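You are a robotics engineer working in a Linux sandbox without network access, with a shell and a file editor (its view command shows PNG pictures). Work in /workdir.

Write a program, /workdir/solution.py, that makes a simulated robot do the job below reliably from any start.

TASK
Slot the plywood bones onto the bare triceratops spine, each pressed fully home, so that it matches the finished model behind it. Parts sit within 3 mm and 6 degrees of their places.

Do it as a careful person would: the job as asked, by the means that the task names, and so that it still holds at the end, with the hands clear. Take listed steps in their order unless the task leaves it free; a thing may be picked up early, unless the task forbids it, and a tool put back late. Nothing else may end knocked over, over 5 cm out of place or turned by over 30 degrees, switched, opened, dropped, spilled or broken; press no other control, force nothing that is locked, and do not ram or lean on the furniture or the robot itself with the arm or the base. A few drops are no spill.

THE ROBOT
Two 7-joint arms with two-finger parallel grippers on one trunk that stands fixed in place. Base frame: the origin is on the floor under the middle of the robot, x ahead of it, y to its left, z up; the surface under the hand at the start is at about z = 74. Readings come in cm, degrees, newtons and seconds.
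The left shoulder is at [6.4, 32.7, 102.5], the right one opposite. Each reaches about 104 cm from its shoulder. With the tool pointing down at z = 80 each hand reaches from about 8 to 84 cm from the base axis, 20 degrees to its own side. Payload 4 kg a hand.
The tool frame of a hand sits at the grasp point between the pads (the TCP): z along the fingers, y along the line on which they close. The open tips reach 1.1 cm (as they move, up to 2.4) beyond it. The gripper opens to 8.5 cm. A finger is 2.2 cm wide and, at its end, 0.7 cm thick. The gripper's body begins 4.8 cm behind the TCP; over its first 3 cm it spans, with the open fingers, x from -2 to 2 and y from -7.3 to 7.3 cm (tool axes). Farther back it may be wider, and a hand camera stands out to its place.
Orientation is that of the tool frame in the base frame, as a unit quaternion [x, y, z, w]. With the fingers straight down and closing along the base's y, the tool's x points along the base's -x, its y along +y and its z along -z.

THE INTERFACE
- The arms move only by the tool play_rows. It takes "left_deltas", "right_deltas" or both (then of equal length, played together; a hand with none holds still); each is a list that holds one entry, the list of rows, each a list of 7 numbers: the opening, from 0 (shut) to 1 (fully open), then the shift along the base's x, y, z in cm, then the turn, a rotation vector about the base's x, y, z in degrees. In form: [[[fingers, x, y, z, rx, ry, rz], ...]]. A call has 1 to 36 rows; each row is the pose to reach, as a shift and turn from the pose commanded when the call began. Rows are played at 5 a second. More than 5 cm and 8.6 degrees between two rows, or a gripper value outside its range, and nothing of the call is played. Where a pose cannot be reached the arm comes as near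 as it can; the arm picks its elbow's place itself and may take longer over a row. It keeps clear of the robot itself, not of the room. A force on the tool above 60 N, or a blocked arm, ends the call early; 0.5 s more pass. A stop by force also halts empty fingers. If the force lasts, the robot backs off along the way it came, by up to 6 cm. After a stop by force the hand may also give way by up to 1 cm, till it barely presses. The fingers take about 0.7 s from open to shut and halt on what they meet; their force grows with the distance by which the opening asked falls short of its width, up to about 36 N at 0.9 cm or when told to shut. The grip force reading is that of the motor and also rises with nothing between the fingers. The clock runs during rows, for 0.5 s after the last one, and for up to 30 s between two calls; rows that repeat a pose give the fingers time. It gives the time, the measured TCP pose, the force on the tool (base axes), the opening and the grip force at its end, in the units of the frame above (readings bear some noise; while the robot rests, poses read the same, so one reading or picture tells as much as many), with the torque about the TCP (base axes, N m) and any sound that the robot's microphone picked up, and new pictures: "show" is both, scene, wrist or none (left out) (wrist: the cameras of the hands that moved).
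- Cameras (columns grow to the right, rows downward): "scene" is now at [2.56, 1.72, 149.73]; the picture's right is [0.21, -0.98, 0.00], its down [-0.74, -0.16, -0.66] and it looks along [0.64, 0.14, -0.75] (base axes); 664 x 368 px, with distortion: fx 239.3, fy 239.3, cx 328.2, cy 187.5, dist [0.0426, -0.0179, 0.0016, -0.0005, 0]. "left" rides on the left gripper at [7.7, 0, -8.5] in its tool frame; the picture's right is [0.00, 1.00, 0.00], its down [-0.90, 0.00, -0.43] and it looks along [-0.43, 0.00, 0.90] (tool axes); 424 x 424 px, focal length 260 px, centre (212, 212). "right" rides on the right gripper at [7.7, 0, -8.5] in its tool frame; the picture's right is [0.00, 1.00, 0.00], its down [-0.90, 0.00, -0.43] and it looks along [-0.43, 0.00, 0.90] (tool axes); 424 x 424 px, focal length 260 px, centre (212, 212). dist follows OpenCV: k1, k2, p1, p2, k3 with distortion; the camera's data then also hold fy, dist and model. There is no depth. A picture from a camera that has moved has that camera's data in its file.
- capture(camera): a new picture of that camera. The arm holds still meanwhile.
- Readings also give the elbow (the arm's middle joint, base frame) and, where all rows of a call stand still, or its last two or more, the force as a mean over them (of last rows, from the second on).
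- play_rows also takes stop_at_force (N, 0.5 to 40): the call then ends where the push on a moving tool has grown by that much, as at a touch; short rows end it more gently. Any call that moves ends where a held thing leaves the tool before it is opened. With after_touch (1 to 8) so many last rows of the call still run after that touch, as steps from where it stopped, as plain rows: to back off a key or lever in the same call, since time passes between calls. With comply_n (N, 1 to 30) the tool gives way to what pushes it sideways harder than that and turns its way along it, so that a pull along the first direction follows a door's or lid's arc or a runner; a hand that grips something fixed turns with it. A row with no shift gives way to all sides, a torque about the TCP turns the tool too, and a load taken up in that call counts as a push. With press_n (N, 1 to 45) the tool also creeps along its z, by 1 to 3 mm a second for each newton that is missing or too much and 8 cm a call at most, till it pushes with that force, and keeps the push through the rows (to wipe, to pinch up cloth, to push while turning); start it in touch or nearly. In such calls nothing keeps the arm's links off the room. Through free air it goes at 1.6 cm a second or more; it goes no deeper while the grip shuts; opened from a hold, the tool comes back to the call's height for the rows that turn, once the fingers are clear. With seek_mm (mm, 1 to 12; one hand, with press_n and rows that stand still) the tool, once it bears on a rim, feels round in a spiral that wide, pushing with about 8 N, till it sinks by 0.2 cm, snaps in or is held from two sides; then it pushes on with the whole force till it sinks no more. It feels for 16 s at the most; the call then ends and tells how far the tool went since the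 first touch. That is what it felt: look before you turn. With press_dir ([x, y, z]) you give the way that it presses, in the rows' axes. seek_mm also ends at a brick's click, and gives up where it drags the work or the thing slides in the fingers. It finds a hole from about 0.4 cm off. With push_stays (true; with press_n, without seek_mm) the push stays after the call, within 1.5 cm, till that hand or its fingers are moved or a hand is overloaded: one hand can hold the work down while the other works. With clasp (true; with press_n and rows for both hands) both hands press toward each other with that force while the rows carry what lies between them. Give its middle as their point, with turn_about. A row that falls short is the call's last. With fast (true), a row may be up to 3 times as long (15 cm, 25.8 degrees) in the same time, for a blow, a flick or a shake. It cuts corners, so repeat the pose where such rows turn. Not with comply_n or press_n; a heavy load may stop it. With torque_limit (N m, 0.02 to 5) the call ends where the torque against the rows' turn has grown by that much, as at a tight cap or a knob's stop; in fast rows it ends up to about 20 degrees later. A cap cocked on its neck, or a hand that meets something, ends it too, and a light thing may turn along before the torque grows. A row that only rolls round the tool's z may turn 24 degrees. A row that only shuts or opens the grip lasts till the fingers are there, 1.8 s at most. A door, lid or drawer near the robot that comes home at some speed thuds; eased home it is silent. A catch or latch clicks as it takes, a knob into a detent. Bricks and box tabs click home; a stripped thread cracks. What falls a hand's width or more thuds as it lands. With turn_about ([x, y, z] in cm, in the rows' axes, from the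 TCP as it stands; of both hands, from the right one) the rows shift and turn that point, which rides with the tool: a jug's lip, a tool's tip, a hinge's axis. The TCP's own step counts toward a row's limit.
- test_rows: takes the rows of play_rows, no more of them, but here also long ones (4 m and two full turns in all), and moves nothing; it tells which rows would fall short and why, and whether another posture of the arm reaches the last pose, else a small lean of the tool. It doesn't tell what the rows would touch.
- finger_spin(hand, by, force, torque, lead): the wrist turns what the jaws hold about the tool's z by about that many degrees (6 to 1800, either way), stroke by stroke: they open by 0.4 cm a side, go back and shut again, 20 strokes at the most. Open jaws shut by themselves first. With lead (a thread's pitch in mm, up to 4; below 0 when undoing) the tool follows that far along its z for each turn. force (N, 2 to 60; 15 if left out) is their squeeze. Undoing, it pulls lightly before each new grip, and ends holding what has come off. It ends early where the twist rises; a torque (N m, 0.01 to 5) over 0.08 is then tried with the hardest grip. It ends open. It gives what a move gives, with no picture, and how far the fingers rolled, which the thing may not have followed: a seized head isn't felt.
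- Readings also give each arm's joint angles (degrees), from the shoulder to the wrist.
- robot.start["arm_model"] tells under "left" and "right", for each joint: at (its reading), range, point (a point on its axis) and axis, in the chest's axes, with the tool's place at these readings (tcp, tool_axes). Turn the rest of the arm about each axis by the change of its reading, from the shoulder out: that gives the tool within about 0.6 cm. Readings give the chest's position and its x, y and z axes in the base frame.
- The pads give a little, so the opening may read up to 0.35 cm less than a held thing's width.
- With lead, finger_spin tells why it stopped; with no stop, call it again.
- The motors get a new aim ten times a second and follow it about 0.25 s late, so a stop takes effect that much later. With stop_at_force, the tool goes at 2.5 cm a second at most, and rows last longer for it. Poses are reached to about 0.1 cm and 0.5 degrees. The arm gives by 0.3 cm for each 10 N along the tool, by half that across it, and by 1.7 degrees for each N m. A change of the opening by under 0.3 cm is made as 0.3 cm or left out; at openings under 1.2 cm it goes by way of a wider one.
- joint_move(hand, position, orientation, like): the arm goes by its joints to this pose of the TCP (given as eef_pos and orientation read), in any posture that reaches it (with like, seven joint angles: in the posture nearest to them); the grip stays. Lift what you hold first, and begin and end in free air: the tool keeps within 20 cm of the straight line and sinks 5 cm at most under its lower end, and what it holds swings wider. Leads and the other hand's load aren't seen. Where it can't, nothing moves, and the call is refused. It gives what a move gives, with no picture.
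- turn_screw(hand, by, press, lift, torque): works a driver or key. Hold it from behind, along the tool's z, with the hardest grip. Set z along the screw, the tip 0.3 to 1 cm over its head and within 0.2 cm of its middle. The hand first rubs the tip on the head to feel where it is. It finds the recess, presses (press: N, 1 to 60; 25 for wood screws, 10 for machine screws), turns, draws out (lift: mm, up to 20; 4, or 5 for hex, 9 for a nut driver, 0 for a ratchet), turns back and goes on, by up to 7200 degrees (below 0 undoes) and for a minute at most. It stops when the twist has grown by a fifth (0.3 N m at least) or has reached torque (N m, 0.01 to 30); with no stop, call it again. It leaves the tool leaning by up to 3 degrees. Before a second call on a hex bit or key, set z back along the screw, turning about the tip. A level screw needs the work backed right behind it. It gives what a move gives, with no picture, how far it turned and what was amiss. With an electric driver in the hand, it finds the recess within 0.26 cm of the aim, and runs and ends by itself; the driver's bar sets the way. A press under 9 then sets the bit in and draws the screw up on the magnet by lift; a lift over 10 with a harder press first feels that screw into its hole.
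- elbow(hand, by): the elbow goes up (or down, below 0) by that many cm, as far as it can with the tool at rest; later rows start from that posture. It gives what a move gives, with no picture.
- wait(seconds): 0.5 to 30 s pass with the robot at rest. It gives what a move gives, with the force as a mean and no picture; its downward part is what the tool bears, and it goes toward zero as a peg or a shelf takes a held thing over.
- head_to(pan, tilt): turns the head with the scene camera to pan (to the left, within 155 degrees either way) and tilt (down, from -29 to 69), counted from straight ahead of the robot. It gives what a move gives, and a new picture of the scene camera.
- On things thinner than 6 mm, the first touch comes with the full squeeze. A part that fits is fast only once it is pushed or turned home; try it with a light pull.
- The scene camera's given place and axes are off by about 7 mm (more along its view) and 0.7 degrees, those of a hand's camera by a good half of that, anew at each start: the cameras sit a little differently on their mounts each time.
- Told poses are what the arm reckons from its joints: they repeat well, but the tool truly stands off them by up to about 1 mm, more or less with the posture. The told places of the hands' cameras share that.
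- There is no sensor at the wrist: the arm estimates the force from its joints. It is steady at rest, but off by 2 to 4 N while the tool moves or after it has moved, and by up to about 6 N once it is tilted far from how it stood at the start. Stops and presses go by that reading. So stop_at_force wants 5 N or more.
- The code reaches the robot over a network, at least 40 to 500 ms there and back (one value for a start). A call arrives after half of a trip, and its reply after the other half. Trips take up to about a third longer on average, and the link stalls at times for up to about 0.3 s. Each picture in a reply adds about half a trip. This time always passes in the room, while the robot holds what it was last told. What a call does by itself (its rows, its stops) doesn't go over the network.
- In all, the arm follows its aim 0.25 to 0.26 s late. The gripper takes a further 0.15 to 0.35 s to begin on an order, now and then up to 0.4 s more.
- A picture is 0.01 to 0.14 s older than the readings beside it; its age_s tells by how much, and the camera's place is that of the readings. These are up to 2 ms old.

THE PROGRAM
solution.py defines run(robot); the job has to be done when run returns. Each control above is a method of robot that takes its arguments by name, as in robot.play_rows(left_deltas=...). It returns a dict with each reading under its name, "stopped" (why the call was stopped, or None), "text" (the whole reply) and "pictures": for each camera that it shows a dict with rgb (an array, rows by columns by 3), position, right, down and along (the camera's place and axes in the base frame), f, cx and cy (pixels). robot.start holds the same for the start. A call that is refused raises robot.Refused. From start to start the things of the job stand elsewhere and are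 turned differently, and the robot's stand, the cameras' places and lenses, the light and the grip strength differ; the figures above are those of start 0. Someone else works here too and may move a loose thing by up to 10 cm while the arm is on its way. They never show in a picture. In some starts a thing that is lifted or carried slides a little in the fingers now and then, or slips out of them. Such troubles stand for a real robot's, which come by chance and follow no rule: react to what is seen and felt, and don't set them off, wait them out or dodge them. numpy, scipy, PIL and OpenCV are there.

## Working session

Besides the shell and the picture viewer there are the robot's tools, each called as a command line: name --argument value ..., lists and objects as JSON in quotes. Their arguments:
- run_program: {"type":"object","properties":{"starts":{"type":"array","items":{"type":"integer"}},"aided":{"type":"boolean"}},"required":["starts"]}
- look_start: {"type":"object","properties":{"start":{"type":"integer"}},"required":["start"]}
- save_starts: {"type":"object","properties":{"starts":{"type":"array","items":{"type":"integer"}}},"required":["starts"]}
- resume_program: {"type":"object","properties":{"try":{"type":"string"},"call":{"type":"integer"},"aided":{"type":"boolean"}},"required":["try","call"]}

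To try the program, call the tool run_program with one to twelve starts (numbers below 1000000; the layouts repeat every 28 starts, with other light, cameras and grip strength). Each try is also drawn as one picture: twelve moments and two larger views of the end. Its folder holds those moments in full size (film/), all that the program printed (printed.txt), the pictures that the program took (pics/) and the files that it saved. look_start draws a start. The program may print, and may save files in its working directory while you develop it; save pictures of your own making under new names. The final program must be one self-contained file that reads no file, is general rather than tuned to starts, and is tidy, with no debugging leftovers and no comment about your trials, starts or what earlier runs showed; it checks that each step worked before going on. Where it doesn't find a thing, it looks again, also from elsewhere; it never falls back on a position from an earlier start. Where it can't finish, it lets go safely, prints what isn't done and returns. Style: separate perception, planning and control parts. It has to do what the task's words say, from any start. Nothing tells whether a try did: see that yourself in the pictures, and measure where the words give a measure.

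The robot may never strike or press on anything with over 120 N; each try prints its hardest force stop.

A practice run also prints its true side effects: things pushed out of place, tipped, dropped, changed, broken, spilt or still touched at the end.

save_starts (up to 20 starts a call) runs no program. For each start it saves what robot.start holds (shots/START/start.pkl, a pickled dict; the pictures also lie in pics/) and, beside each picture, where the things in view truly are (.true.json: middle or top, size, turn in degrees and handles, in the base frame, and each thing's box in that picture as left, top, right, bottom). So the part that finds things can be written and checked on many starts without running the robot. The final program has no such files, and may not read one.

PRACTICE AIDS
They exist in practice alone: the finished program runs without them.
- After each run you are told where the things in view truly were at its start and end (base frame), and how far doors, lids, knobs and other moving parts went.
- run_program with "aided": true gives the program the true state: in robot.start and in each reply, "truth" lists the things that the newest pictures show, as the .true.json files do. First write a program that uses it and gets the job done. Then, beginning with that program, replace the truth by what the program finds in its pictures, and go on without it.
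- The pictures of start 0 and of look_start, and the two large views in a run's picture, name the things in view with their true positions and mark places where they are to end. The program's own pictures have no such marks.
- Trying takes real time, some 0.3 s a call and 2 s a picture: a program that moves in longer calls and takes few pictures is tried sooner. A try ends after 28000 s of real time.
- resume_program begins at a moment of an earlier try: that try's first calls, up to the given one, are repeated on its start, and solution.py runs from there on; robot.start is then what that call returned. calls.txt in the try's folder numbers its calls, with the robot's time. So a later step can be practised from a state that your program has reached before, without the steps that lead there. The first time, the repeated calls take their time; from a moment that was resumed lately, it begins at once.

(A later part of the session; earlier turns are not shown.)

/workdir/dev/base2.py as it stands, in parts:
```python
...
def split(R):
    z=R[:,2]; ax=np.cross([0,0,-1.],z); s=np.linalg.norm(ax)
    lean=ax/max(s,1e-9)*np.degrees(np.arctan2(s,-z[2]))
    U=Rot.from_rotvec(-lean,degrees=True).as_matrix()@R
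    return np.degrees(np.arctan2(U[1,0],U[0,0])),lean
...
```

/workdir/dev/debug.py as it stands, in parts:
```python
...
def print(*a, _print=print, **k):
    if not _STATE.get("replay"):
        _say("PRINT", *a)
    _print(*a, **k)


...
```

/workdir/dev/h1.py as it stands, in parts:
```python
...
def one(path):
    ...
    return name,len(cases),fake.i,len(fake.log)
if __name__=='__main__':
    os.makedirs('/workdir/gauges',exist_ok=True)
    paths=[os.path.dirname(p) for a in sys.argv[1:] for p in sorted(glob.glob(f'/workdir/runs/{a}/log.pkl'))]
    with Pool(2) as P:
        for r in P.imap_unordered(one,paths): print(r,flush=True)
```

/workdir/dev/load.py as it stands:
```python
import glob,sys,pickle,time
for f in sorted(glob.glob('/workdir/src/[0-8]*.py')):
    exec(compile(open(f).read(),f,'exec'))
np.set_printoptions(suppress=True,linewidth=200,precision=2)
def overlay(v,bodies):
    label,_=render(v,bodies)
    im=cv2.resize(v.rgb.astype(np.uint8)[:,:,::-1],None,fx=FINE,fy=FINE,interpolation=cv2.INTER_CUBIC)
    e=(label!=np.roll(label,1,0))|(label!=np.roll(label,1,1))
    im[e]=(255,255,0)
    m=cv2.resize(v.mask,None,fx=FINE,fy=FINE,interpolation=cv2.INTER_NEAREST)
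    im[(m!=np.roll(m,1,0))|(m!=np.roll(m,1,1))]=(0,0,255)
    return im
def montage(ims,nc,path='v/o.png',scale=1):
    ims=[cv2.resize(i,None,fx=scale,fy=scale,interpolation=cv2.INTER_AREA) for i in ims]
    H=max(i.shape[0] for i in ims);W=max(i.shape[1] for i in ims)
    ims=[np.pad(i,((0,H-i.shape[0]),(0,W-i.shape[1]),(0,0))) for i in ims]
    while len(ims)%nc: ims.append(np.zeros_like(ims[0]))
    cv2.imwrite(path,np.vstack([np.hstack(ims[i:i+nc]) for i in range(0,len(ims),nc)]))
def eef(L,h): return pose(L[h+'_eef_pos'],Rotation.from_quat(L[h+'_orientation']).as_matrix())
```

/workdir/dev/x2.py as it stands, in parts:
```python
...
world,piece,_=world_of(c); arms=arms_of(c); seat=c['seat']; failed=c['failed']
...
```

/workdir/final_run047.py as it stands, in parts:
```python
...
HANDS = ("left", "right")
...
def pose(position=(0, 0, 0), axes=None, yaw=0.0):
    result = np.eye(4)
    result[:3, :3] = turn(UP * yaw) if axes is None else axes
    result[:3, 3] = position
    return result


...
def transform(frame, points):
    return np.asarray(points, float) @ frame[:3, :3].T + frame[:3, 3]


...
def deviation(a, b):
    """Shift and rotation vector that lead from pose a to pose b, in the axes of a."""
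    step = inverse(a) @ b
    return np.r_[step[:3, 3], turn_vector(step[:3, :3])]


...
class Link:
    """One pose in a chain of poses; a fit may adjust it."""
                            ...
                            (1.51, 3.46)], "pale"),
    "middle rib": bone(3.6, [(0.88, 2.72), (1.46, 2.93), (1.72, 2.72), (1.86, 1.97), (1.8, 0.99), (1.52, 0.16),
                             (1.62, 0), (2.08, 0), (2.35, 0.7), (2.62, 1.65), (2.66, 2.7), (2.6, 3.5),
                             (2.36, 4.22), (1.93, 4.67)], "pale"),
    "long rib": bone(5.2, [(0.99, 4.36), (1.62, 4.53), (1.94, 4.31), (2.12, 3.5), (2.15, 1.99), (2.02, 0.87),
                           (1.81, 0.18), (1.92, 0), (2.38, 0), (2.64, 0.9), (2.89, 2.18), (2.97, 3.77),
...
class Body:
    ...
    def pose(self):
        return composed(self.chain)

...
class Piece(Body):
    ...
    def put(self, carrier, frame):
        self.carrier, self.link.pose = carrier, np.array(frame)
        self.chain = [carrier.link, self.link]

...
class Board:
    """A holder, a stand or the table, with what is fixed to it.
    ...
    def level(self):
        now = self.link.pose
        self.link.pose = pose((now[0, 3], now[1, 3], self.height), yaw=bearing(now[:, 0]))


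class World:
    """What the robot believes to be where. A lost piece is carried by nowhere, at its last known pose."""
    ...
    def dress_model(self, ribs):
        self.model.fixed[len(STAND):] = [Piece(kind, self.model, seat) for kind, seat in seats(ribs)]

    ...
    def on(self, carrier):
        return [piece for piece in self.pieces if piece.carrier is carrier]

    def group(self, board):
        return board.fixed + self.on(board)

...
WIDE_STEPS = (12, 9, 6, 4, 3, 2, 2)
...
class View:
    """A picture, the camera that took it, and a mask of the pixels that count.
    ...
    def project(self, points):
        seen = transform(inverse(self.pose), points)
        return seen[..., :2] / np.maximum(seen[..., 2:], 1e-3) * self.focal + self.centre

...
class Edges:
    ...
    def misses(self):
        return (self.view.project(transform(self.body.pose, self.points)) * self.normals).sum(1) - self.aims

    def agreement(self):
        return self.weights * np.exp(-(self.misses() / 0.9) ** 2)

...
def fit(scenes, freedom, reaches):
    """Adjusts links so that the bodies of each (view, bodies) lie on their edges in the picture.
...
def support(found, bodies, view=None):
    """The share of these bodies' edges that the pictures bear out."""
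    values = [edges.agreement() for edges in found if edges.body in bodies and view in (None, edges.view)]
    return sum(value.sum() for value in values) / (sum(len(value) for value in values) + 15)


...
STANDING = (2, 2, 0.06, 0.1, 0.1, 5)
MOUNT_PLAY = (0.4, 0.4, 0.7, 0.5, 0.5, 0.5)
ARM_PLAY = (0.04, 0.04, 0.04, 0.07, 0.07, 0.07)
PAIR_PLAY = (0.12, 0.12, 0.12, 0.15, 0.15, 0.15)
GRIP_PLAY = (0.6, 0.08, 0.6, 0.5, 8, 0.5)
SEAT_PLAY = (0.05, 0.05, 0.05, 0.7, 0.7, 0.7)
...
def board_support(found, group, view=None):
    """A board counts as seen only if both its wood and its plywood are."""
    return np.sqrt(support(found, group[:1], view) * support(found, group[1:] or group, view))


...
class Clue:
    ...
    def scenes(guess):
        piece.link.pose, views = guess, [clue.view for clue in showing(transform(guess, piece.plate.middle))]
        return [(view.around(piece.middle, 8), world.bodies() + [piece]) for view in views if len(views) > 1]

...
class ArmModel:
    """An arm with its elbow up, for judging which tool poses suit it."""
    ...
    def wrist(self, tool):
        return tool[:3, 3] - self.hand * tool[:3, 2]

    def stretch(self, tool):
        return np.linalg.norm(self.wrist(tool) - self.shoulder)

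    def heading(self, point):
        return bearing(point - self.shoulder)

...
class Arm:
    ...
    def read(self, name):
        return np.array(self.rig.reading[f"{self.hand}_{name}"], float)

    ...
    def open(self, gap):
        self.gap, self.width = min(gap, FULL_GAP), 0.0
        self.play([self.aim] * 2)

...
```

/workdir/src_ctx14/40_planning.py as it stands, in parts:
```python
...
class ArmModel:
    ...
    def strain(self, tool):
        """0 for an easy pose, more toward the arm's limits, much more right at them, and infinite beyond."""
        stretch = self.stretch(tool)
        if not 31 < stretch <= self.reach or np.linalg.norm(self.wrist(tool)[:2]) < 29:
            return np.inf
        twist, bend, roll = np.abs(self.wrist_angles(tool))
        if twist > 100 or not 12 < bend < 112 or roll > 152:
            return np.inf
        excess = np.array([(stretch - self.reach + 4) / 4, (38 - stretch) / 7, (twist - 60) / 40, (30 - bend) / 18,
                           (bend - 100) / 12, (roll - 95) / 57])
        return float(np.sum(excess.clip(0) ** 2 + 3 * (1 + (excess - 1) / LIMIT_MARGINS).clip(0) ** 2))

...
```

```bash
cd /workdir && cat > dev/h2.py <<'EOF'
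"""Across the chest: where did arms arrive, and where not? (from the traces)"""
exec(open('/workdir/dev/load.py').read())
import os
rows=[]
for f in sorted(glob.glob('runs/0[1-4]*/log.pkl'))[-int(sys.argv[1]):]:
    st,log=pickle.load(open(f,'rb'))
    M={h:ArmModel(st,h) for h in HANDS}
    for i,(n,k,r) in enumerate(log):
        if n!='play_rows' or isinstance(r,str): continue
        for h in HANDS:
            if h+'_deltas' in k:
                t=eef(r,h); m=M[h]; s=-np.sign(m.shoulder[1])
                w=m.wrist(t); other=m.shoulder*(1,-1,1)
                short='short' in r['text'] or 'not reach' in r['text'] or 'as near' in r['text']
                rows.append((s*m.heading(w),np.linalg.norm((w-other)[:2]),m.stretch(t),w[0],s*w[1],w[2],short,f.split('/')[1],i+1,h,r['text'] if short else ''))
pickle.dump(rows,open('v/h2.pkl','wb'))
rows.sort(key=lambda r:-r[0])
print(len(rows))
seen=set()
for r in rows[:400]:
    key=(r[7],round(r[0]/2))
    if key in seen: continue
    seen.add(key); print(np.round(r[:6]),r[6:10])
    if len(seen)>45: break
print([r[10] for r in rows if r[6]][0][:700])
EOF
python3 dev/h2.py 110
```

```text
6712
[ 90.   8.  58.   6.  25. 109.] (True, '043_start233', 184, 'left')
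[ 88.   7.  60.   8.  26. 115.] (True, '048_start240', 119, 'left')
[ 86.   7.  62.  10.  27. 115.] (True, '048_start240', 108, 'left')
[ 83.   8.  67.  14.  33. 114.] (True, '048_start240', 122, 'left')
[ 80.  12.  70.  18.  34. 121.] (True, '048_start240', 374, 'left')
[ 73.  35.  41.  16.  -1. 125.] (False, '048_start240', 111, 'left')
[ 71.  35.  42.  18.   1. 125.] (False, '048_start240', 103, 'left')
[ 67.  35.  44.  21.   2. 125.] (False, '048_start240', 125, 'left')
[ 66.  29.  73.  34.  30. 123.] (False, '043_start231', 278, 'left')
[ 64.  29.  59.  30.  17. 121.] (False, '048_start240', 11, 'left')
[ 64.  29.  59.  31.  17. 121.] (False, '010_start16', 11, 'left')
[ 62.  33.  73.  38.  28. 125.] (False, '046_start236', 459, 'right')
[ 62.  32.  66.  36.  23. 121.] (False, '042_start226', 11, 'left')
[ 62.  32.  65.  36.  22. 121.] (False, '042_start225', 10, 'left')
[ 61.  34.  70.  39.  27. 116.] (False, '042_start223', 613, 'left')
[ 61.  34.  51.  29.   9. 121.] (False, '042_start224', 178, 'right')
[ 60.  33.  67.  38.  22. 125.] (False, '042_start230', 86, 'left')
[ 60.  35.  68.  40.  26. 101.] (False, '042_start223', 617, 'left')
[ 59.  35.  56.  33.  11. 126.] (False, '042_start229', 108, 'right')
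[ 58.  36.  52.  31.   7. 126.] (False, '043_start233', 242, 'right')
[ 58.  36.  50.  31.   6. 121.] (False, '042_start228', 60, 'left')
[ 57.  37.  69.  41.  22. 124.] (False, '048_start239', 12, 'left')
[ 57.  38.  47.  29.   3. 122.] (False, '046_start235', 151, 'right')
[ 57.  38.  46.  29.   2. 119.] (False, '010_start20', 114, 'left')
[ 57.  36.  62.  38.  17. 120.] (False, '042_start223', 612, 'left')
[ 56.  36.  56.  36.  12. 118.] (False, '046_start235', 81, 'right')
[ 56.  38.  68.  42.  21. 124.] (False, '042_start227', 11, 'left')
[ 56.  38.  49.  30.   3. 125.] (False, '043_start233', 294, 'left')
[ 56.  37.  55.  34.   8. 127.] (False, '042_start228', 282, 'left')
[ 56.  38.  67.  42.  19. 124.] (False, '016_start105', 12, 'left')
[ 56.  39.  46.  30.   2. 121.] (False, '010_start0', 241, 'right')
[ 55.  40.  71.  45.  22. 124.] (False, '042_start228', 163, 'left')
[ 54.  39.  50.  32.   4. 124.] (False, '046_start236', 442, 'right')
[ 54.  40.  68.  42.  17. 130.] (False, '042_start229', 164, 'right')
[ 53.  43.  70.  48.  22. 110.] (False, '042_start228', 168, 'left')
[ 52.  42.  47.  31.  -1. 126.] (False, '048_start239', 81, 'left')
[ 52.  43.  45.  30.  -3. 126.] (False, '042_start225', 55, 'right')
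[ 52.  43.  69.  47.  18. 126.] (False, '042_start229', 179, 'left')
[ 51.  42.  65.  43.  14. 127.] (False, '010_start22', 133, 'right')
[ 51.  41.  59.  40.  10. 125.] (False, '042_start230', 78, 'left')
[ 51.  42.  57.  40.   9. 121.] (False, '048_start240', 293, 'left')
[ 51.  42.  61.  38.   7. 136.] (False, '043_start233', 338, 'left')
[ 51.  42.  63.  43.  13. 124.] (False, '010_start20', 21, 'right')
[ 51.  42.  61.  38.   7. 136.] (False, '043_start233', 683, 'left')
[ 50.  45.  69.  48.  17. 125.] (False, '039_start187', 201, 'right')
[ 50.  42.  55.  41.   9. 113.] (False, '048_start240', 297, 'left')
t: 501.9
left_eef_pos: [32.94, -28.46, 94.74]
left_orientation: [0.858, -0.035, 0.51, 0.049]
left_contact_force: [-0.3, -1.7, -0.8]
left_ft_torque: [-0.07, -0.34, 0.11]
left_finger_gap: 8.51
left_grasp_force: 0.0
left_joint angles: [83.6, 52.4, -12.1, 75.9, 78.4, 73.8, -127.0]
left_elbow: [10.2, 0.0, 128.31]
left hand out of reach, approached as far as the arm can: row 19 (row 19: the arm would meet the other arm; short by 2.8 cm and 2.0 degrees)
right_eef_pos: [35.33, -52.1, 104.97]
right_orientation: [0.959, -0.284, -0.001, -0.001]
right_contact_force: [-1.7, 0.6, 0.2]
right_ft_torque: [-0.04, -0.34, 0.05]
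right_finger_gap: 8.48
right_grasp_force: 0.0
right_joint angles: [-26.9, 6.4, 7.3, 
```

```bash
cd /workdir && python3 - <<'EOF'
def sub(f,a,b):
    s=open(f).read(); assert s.count(a)==1,(f,a,s.count(a)); open(f,'w').write(s.replace(a,b))
sub('src/40_planning.py','''        stretch = self.stretch(tool)
        if not 31 < stretch <= self.reach or np.linalg.norm(self.wrist(tool)[:2]) < 29:
            return np.inf
''','''        stretch, wrist = self.stretch(tool), self.wrist(tool)[:2]
        from_trunk, from_other_shoulder = np.linalg.norm(wrist), np.linalg.norm(wrist - self.shoulder[:2] * (1, -1))
        if not 31 < stretch <= self.reach or from_trunk < 29 or from_other_shoulder < 26:
            return np.inf
''')
EOF
sleep 560; cat v/h1.txt
```

```text
('048_start239', 31, 256, 256)
('046_start230', 33, 322, 322)
multiprocessing.pool.RemoteTraceback: 
"""
Traceback (most recent call last):
  File "/workdir/dev/h1.py", line 35, in one
    try: G['run'](fake)
         ~~~~~~~~^^^^^^
  File "s", line 3031, in run
ValueError: tool 4 is already in use
"""

The above exception was the direct cause of the following exception:

Traceback (most recent call last):
  File "/workdir/dev/h1.py", line 43, in <module>
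    for r in P.imap_unordered(one,paths): print(r,flush=True)
             ~~~~~~~~~~~~~~~~^^^^^^^^^^^
ValueError: tool 4 is already in use
```

```bash
cd /workdir && sed -i 's/with Pool(2) as P:/with Pool(2,maxtasksperchild=1) as P:/' dev/h1.py && ls gauges; grep -n "DROP" dev/d2.py dev/d5.py | head -4; nohup python3 dev/h1.py '048_*' '046_*' '043_*' '042_*' > v/h1.txt 2>&1 &
sleep 570; cat /workdir/v/h1.txt
```

```text
046_start230.pkl
048_start239.pkl
dev/d2.py:2:DROP_CHANCE = 0.3
dev/d2.py:12:    if rng.random() < DROP_CHANCE:
dev/d2.py:22:            _say("DROP")
dev/d5.py:2:DROP_CHANCE = 0.3
('048_start239', 'kept')
('046_start230', 'kept')
```

```bash
cd /workdir && sleep 200; cat v/h1.txt; ps aux --sort=-%cpu | head -5 | cut -c1-150; uptime
```

```text
('048_start239', 'kept')
('046_start230', 'kept')
hind leg: it is no longer over its slot
hind leg: it and its place are not both to be seen
hind leg: the left arm did not get to its goal
hind leg: the left arm did not get to its goal
hind leg: the left arm did not get to its goal
hind leg: the left arm did not get to its goal
hind leg: the left arm did not get to its goal
hind leg: the left arm did not get to its goal
hind leg: the left arm did not get to its goal
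short rib: it has not snapped home
hind leg: the left arm did not get to its goal
hind leg: the left arm did not get to its goal
done 10 CPU 958 calls 425 t 1688.1
('048_start240', 59, 425, 425)
USER       PID %CPU %MEM    VSZ   RSS TTY      STAT START   TIME COMMAND
root         1  0.4  0.3  65568 13576 ?        S<Ll 06:58   1:33 /process_api --firecracker-init --addr 0.0.0.0:2024 --max-ws-buffer-size 32768 --bloc
root      3508  0.3  0.0      0     0 ?        I    09:19   0:57 [kdamond.0]
 13:21:20 up  6:22,  0 users,  load average: 1.73, 1.67, 1.40
```

```bash
cd /workdir && ps -eo pid,stat,time,rss,cmd | grep "h1.py" | cut -c1-90; cat > dev/gauges.py <<'EOF'
exec(open('/workdir/dev/load.py').read())
import os
from multiprocessing import Pool
cv2.setNumThreads(1)
def load_gauges(pattern,what=None):
    return [c for f in sorted(glob.glob(f'/workdir/gauges/{pattern}.pkl')) for c in pickle.load(open(f,'rb')) if what in (None,c['what'])]
def gauge_world(c):
    w=World(); w.dress_model(('middle rib','long rib','short rib'))
    for b in w.boards: b.link.pose=c['boards'][b.name].copy(); b.found=True
    hand=Board('hand'); hand.link.pose=c['hand'].copy(); hand.found=True
    names={b.name:b for b in w.boards+[w.table,w.nowhere,hand]}
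    for p,(k,n,f,s) in zip(w.pieces,c['pieces']): p.put(names[n],f); p.seat=s
    views=[]
    for v in c['views']:
        V=View(v['picture'],Link(v['mount'])); V.mask=v['mask'].copy(); views.append(V)
    return w,w.pieces[c['index']],views
def fit_once(w,piece,views,guess):
    own,other=views
    spine,mounted=w.group(w.spine),w.on(w.spine)
    w.spine.level()
    for b in mounted: b.link.pose=b.seat
    freedom={w.spine.link:STANDING,piece.link:GRIP_PLAY,other.slack:PAIR_PLAY,**{b.link:SEAT_PLAY for b in mounted}}
    piece.link.pose=guess; other.slack.pose=np.eye(4)
    found=fit([(v,spine+[piece]) for v in views],freedom,WIDE_STEPS)
    return found,spine
EOF
cat > dev/h3.py <<'EOF'
exec(open('/workdir/dev/gauges.py').read())
cs=load_gauges('048_start240','gauge')
print([(i,c['n'],c['pieces'][c['index']][0]) for i,c in enumerate(cs)])
ims=[]
for n in map(int,sys.argv[1:]):
    c=cs[n]; w,p,views=gauge_world(c)
    found,spine=fit_once(w,p,views,c['grip'])
    for v in views:
        print(c['n'],p.kind,'wood %.2f ply %.2f piece %.2f'%(support(found,spine[:1],v),support(found,spine[1:],v),support(found,[p],v)),
              'mean weight %.2f'%np.concatenate([e.weights for e in found if e.view is v]).mean(), 'rms miss %.2f'%np.sqrt(np.average(np.concatenate([e.misses() for e in found if e.view is v])**2,weights=np.concatenate([e.weights for e in found if e.view is v]))))
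        im=cv2.resize(v.rgb.astype(np.uint8)[:,:,::-1],None,fx=2,fy=2,interpolation=cv2.INTER_CUBIC)
        for e in found:
            if e.view is v:
                px=v.project(transform(e.body.pose,e.points))
                for q,wt,a in zip(px,e.weights,e.agreement()):
                    col=(0,255,0) if a>0.5 else (255,0,0) if wt>0.5 else (0,0,255)
                    cv2.circle(im,tuple(np.round(q*2+.5).astype(int).tolist()),1,col,-1)
        ims.append(im[:700,40:808])
montage(ims,2)
EOF
python3 dev/h3.py 0
```

```text
 5881 S    00:00:00  2704 grep h1.py
[(0, 34, 'hip bone'), (1, 34, 'hip bone'), (2, 37, 'hip bone'), (3, 37, 'hip bone'), (4, 57, 'shoulder bone'), (5, 60, 'shoulder bone'), (6, 80, 'hind leg'), (7, 80, 'hind leg'), (8, 83, 'hind leg'), (9, 83, 'hind leg'), (10, 88, 'hind leg'), (11, 88, 'hind leg'), (12, 139, 'hind leg'), (13, 142, 'hind leg'), (14, 159, 'foreleg'), (15, 162, 'foreleg'), (16, 180, 'foreleg'), (17, 183, 'foreleg'), (18, 200, 'middle rib'), (19, 200, 'middle rib'), (20, 203, 'middle rib'), (21, 203, 'middle rib'), (22, 226, 'long rib'), (23, 229, 'long rib'), (24, 251, 'short rib'), (25, 251, 'short rib'), (26, 254, 'short rib'), (27, 254, 'short rib'), (28, 257, 'short rib'), (29, 257, 'short rib'), (30, 260, 'short rib'), (31, 260, 'short rib'), (32, 266, 'short rib'), (33, 266, 'short rib'), (34, 330, 'short rib'), (35, 330, 'short rib'), (36, 333, 'short rib'), (37, 333, 'short rib'), (38, 336, 'short rib'), (39, 339, 'short rib'), (40, 339, 'short rib'), (41, 362, 'frill'), (42, 362, 'frill'), (43, 365, 'frill'), (44, 406, 'hind leg'), (45, 409, 'hind leg'), (46, 409, 'hind leg')]
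34 hip bone wood 0.62 ply 0.56 piece 0.65 mean weight 0.70 rms miss 0.47
34 hip bone wood 0.22 ply 0.31 piece 0.81 mean weight 0.62 rms miss 0.89
```

```bash
cd /workdir && kill 5706 5713 5869 2>/dev/null; python3 - <<'EOF'
s=open('dev/h1.py').read()
s=s[:s.index("if __name__=='__main__':")]+"""if __name__=='__main__':
    import cv2; cv2.setNumThreads(1)
    print(one('/workdir/'+os.path.dirname(sys.argv[1])),flush=True)
"""
open('dev/h1.py','w').write(s)
EOF
(ls runs/04[236]_*/log.pkl | sort -r | OMP_NUM_THREADS=1 OPENBLAS_NUM_THREADS=1 nohup xargs -P 2 -n 1 python3 dev/h1.py > v/h1.txt 2>&1 &) ; python3 dev/h3.py 2 8 26 | tail -6
```

```text
37 hip bone wood 0.71 ply 0.56 piece 0.69 mean weight 0.74 rms miss 0.49
37 hip bone wood 0.19 ply 0.29 piece 0.61 mean weight 0.55 rms miss 0.92
83 hind leg wood 0.47 ply 0.59 piece 0.72 mean weight 0.73 rms miss 0.61
83 hind leg wood 0.43 ply 0.43 piece 0.34 mean weight 0.65 rms miss 0.73
254 short rib wood 0.56 ply 0.65 piece 0.60 mean weight 0.77 rms miss 0.47
254 short rib wood 0.21 ply 0.43 piece 0.42 mean weight 0.52 rms miss 0.63
```

View /workdir/v/o.png

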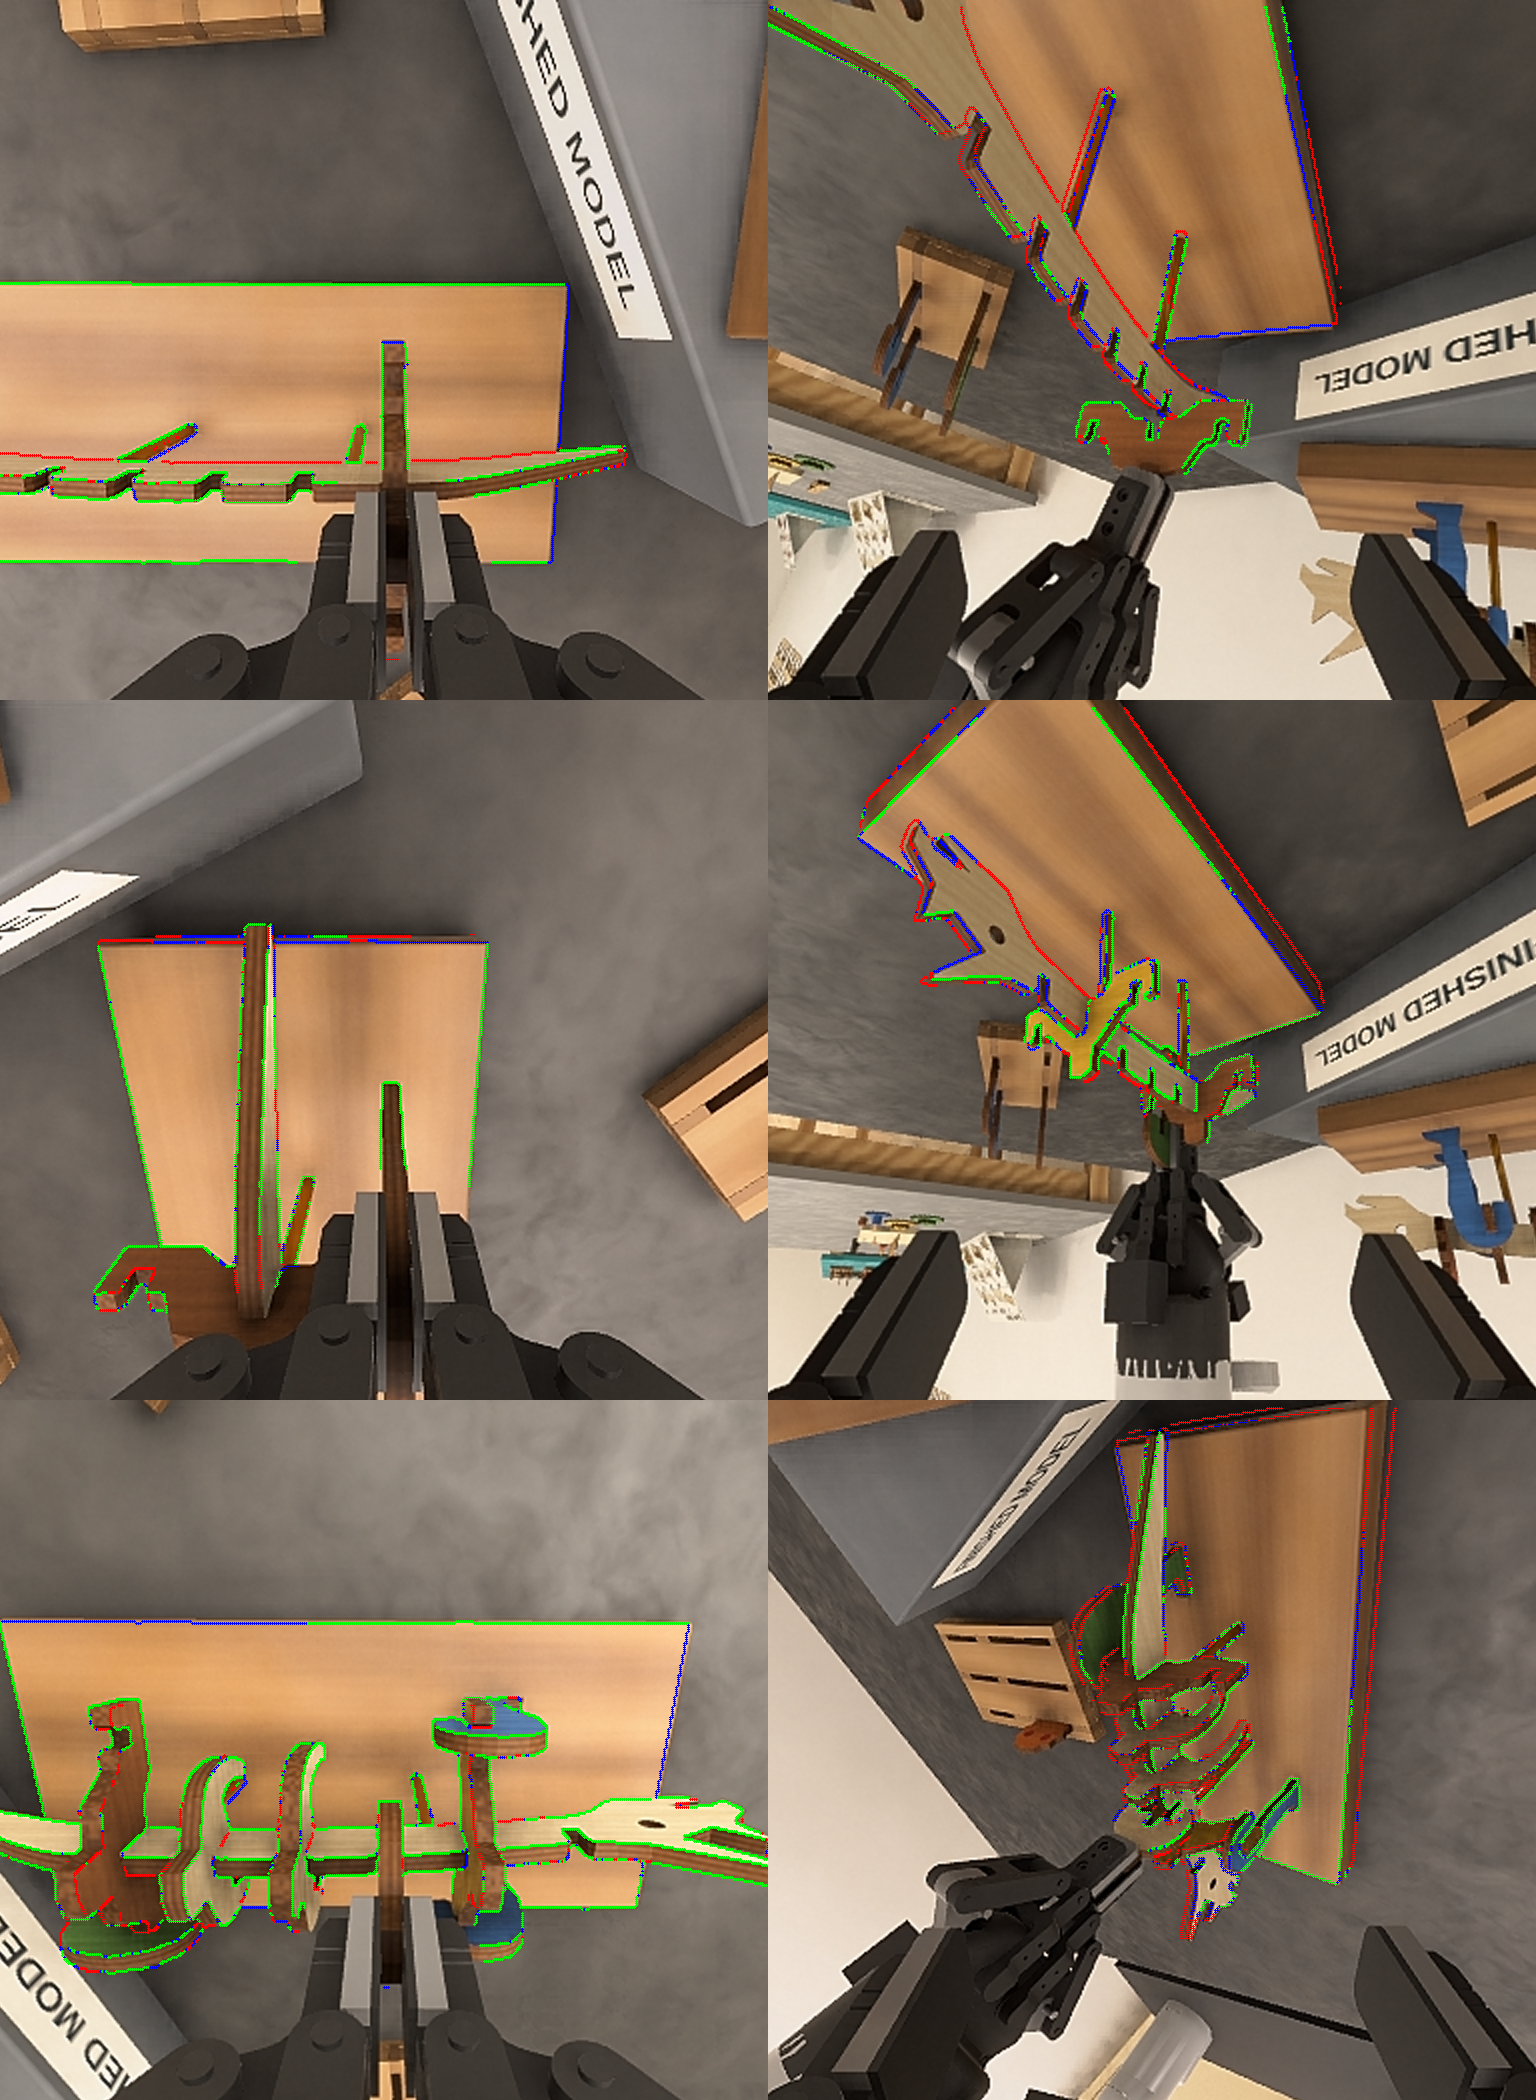

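```bash
cd /workdir && grep -n -A6 "> calibrate" runs/048_start240/trace.txt | sed -e 's/  */ /g' | cut -c1-330; sed -n 1,45p runs/048_start240/trace.txt | sed -e 's/  */ /g' | grep -E "#|ERR" | cut -c1-120
cat > dev/h4.py <<'EOF'
exec(open('/workdir/dev/gauges.py').read())
cs=load_gauges(sys.argv[1],'gauge')
seen=set(); scenes=[]; freedom={}; mounts={}; spine_link=None
for c in cs:
    if c['n'] in seen or c['rating']<0.4: continue
    seen.add(c['n'])
    if len(seen)%2: continue
    w,p,views=gauge_world(c)
    group=w.group(w.spine)
    for b in w.on(w.spine): b.link.pose=b.seat
    freedom[w.spine.link]=STANDING
    for v,raw in zip(views,c['views']):
        key=tuple(raw['mount'].round(4).ravel())
        v.chain[1]=mounts.setdefault(key,Link(raw['mount']))
        freedom[v.slack]=ARM_PLAY; scenes.append((v,group+[p]))
    p.link.pose=c['after']; freedom[p.link]=GRIP_PLAY
for m in mounts.values(): freedom[m]=MOUNT_PLAY
before=[m.pose.copy() for m in mounts.values()]
found=fit(scenes,freedom,(6,4,3,2,2))
for b,m in zip(before,mounts.values()): print('mount',deviation(np.eye(4),b),'->',deviation(np.eye(4),m.pose),'change',deviation(b,m.pose))
for (v,g),(u,_) in zip(scenes[::2],scenes[1::2]):
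    print(g[-1].kind,'%.2f %.2f'%(board_support(found,g[:-1],v),board_support(found,g[:-1],u)),deviation(np.eye(4),v.slack.pose),deviation(np.eye(4),u.slack.pose),transform(g[0].chain[0].pose,(-0.575,0,0)))
EOF
python3 dev/h4.py 048_start240
```

```text
39: > calibrate 
40- fit [0.62] slack [ 0. -0. -0. 0.01 0.01 -0. ] [ 0. -0. 0. -0. 0.01 0. ] [-0. 0.02 0.01 -0.03 -0.01 0.01] [-0.01 -0.02 -0.01 0.03 -0.02 -0.02]
41- mount [-0.1 -0.14 0.55 0.18 -0.12 -0.19]
42- bone holder [68.33 14.3 74.01] -111.0 ERR [ 0.03 -0.2 ] -0.0
43- spine [ 59.75 -12.15 74.01] 155.3 ERR [0.05 0.05] -0.7
44- = None cpu 10.0
45- > prepare right
--
70: > calibrate 
71- fit [0.62] slack [ 0.01 0.01 0. -0.01 0.02 0. ] [-0.01 0.01 0. -0.01 -0.02 -0. ] [-0.01 0. -0.01 0.01 -0. -0.01] [ 0.01 -0.01 0.01 0.02 0. 0.01]
72- mount [-0.23 0.02 0.4 0.32 0.06 -0.19]
73- spine [ 59.5 -12.04 74.01] 156.2 ERR [-0.2 0.16] 0.2
74- leg holder [ 59.35 -37.79 74.01] -71.8 ERR [-0.05 0.11] 0.2
75- = None cpu 9.2
76- > read_model 
 #1 t1 l 3r [ 51.51 17.16 105.06] F [-0.5 0.6 -0.8] gap 8.51 [2, 26, -27, 74, 12, 82, 152] 
 #2 t10 l 0rjoint_move [ 35.36 52.1 104.98] F [-1.1 -0.6 -0.1] gap 8.51 [-28, 6, 6, 99, 0, 75, 1] 
 #3 t18 r 0rjoint_move [ 35.39 -52.08 105.03] F [ 0.1 2.5 -0.4] gap 8.51 [-33, 6, 0, 99, 0, 75, 0] 
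 #4 head_to {'pan': 0, 'tilt': 50}
 leg holder [ 59. -37. 74.] -75.0 ERR [-0.4 0.9] -3.0
 spine [ 60.48 -11.76 74. ] -25.0 ERR [0.78 0.44] 179.0
 #5 t24 l 14r [68.24 16.61 96.27] F [-0.6 0.5 -4.2] gap 8.51 [17, 44, -4, 58, 12, 71, -68] 
 #6 capture {'camera': 'left'}
 bone holder [68.36 14.19 74. ] -111.2 ERR [ 0.06 -0.31] -0.2
 #7 t31 l 21r [64.9 10.97 95.76] F [-2. 0.7 -0.1] gap 8.51 [0, 45, -40, 66, 29, 66, 52] 
 #8 capture {'camera': 'left'}
 bone holder [68.15 14.41 74. ] -111.2 ERR [-0.15 -0.09] -0.2
 #9 t35 l 8r [ 55.45 -13.05 99.54] F [ 2. 0.6 -0.8] gap 8.51 [31, 40, -30, 68, 33, 56, 10] 
 #10 capture {'camera': 'left'}
 spine [ 59.56 -12.13 74. ] 155.2 ERR [-0.14 0.07] -0.8
 #11 t40 l 9r [ 47.45 -16.95 95.65] F [ 1.3 1.6 -0.7] gap 8.51 [51, 42, -24, 75, 55, 63, 12] 
 #12 capture {'camera': 'left'}
 spine [ 59.48 -12.13 74. ] 155.3 ERR [-0.22 0.07] -0.7
 bone holder [68.33 14.3 74.01] -111.0 ERR [ 0.03 -0.2 ] -0.0
 spine [ 59.75 -12.15 74.01] 155.3 ERR [0.05 0.05] -0.7
mount [-0.23  0.02  0.4   0.32  0.06 -0.19] -> [-0.14 -0.05  0.25  0.35 -0.    0.28] change [ 0.09 -0.07 -0.15  0.02 -0.06  0.47]
mount [-0.1  -0.14  0.55  0.18 -0.12 -0.19] -> [-0.15 -0.31  0.59 -0.01 -0.09 -0.59] change [-0.05 -0.18  0.04 -0.19  0.03 -0.39]
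hip bone 0.62 0.21 [ 0.    0.04  0.01 -0.04  0.02 -0.02] [ 0.04 -0.05 -0.02  0.06  0.04  0.02] [ 59.69 -12.11  74.11]
shoulder bone 0.76 0.51 [ 0.01  0.01  0.02 -0.03  0.01 -0.  ] [ 0.01  0.01 -0.01 -0.    0.02  0.  ] [ 59.67 -12.33  74.05]
hind leg 0.56 0.36 [ 0.   -0.03  0.    0.04  0.    0.02] [-0.01 -0.04 -0.02  0.07 -0.   -0.01] [ 59.73 -12.22  74.14]
hind leg 0.49 0.55 [ 0.   -0.05  0.    0.04 -0.01 -0.02] [-0.04  0.   -0.02  0.01 -0.07  0.01] [ 59.75 -12.25  74.1 ]
foreleg 0.74 0.54 [ 0.01 -0.05  0.02  0.01 -0.    0.01] [-0.04  0.01 -0.02  0.01 -0.06 -0.  ] [ 59.74 -12.26  74.13]
foreleg 0.67 0.53 [ 0.01 -0.03  0.02  0.02 -0.01 -0.01] [-0.01 -0.03 -0.01  0.06 -0.02 -0.  ] [ 59.68 -12.29  74.12]
middle rib 0.57 0.23 [ 0.03  0.02  0.02 -0.01  0.05  0.01] [ 0.01 -0.04 -0.02  0.05  0.02  0.  ] [ 59.72 -12.12  74.14]
long rib 0.70 0.37 [ 0.02  0.06  0.03 -0.07  0.03  0.02] [-0.07  0.02  0.   -0.03 -0.11 -0.02] [ 59.69 -12.23  74.04]
short rib 0.72 0.39 [ 0.    0.01  0.02 -0.02  0.01  0.  ] [ 0.01  0.02 -0.01 -0.01  0.03  0.  ] [ 59.69 -12.36  74.06]
short rib 0.73 0.41 [ 0.    0.01  0.02 -0.02  0.    0.  ] [-0.    0.02 -0.02 -0.01  0.01 -0.  ] [ 59.68 -12.32  74.09]
short rib 0.74 0.43 [ 0.01  0.01  0.01 -0.03  0.01 -0.01] [ 0.01  0.   -0.01  0.01  0.01  0.01] [ 59.65 -12.29  74.02]
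short rib 0.73 0.44 [ 0.    0.    0.01 -0.03  0.    0.  ] [-0.01  0.02 -0.01 -0.01  0.   -0.  ] [ 59.63 -12.28  74.05]
frill 0.73 0.50 [-0.    0.01  0.02 -0.04  0.01 -0.02] [ 0.02  0.01 -0.    0.    0.02  0.02] [ 59.63 -12.34  74.07]
hind leg 0.61 0.47 [ 0.01  0.01 -0.   -0.02  0.01 -0.01] [-0.02  0.   -0.    0.   -0.04 -0.  ] [ 59.52 -12.21  74.06]
```

```bash
cd /workdir && ls && ls src && wc -l src/* && cat v/h1.txt | tail -20 && ls gauges && ps aux | grep h1.py | head
```

```text
__pycache__
cases
dev
final_run023.py
final_run035.py
final_run040.py
final_run047.py
gauges
lines.txt
pics
runs
shots
solution.py
src
src_ctx11
src_ctx12
src_ctx13
src_ctx14
src_ctx4
src_ctx5
src_ctx6
src_ctx7
src_ctx8
src_ctx9
start0
v
00_head.py
10_geometry.py
20_kit.py
25_hand.py
30_perception.py
35_estimation.py
36_strays.py
40_planning.py
45_regrasping.py
50_control.py
60_job.py
    26 src/00_head.py
   147 src/10_geometry.py
   219 src/20_kit.py
    74 src/25_hand.py
   325 src/30_perception.py
   183 src/35_estimation.py
   220 src/36_strays.py
   423 src/40_planning.py
   371 src/45_regrasping.py
   167 src/50_control.py
   602 src/60_job.py
  2757 total
046_start230.pkl
046_start234.pkl
048_start239.pkl
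048_start240.pkl
agent     5906  0.0  0.0   3528  2412 ?        S    13:21   0:00 xargs -P 2 -n 1 python3 dev/h1.py
agent     5963  0.0  0.0   4320  2692 ?        S    13:23   0:00 grep h1.py
```

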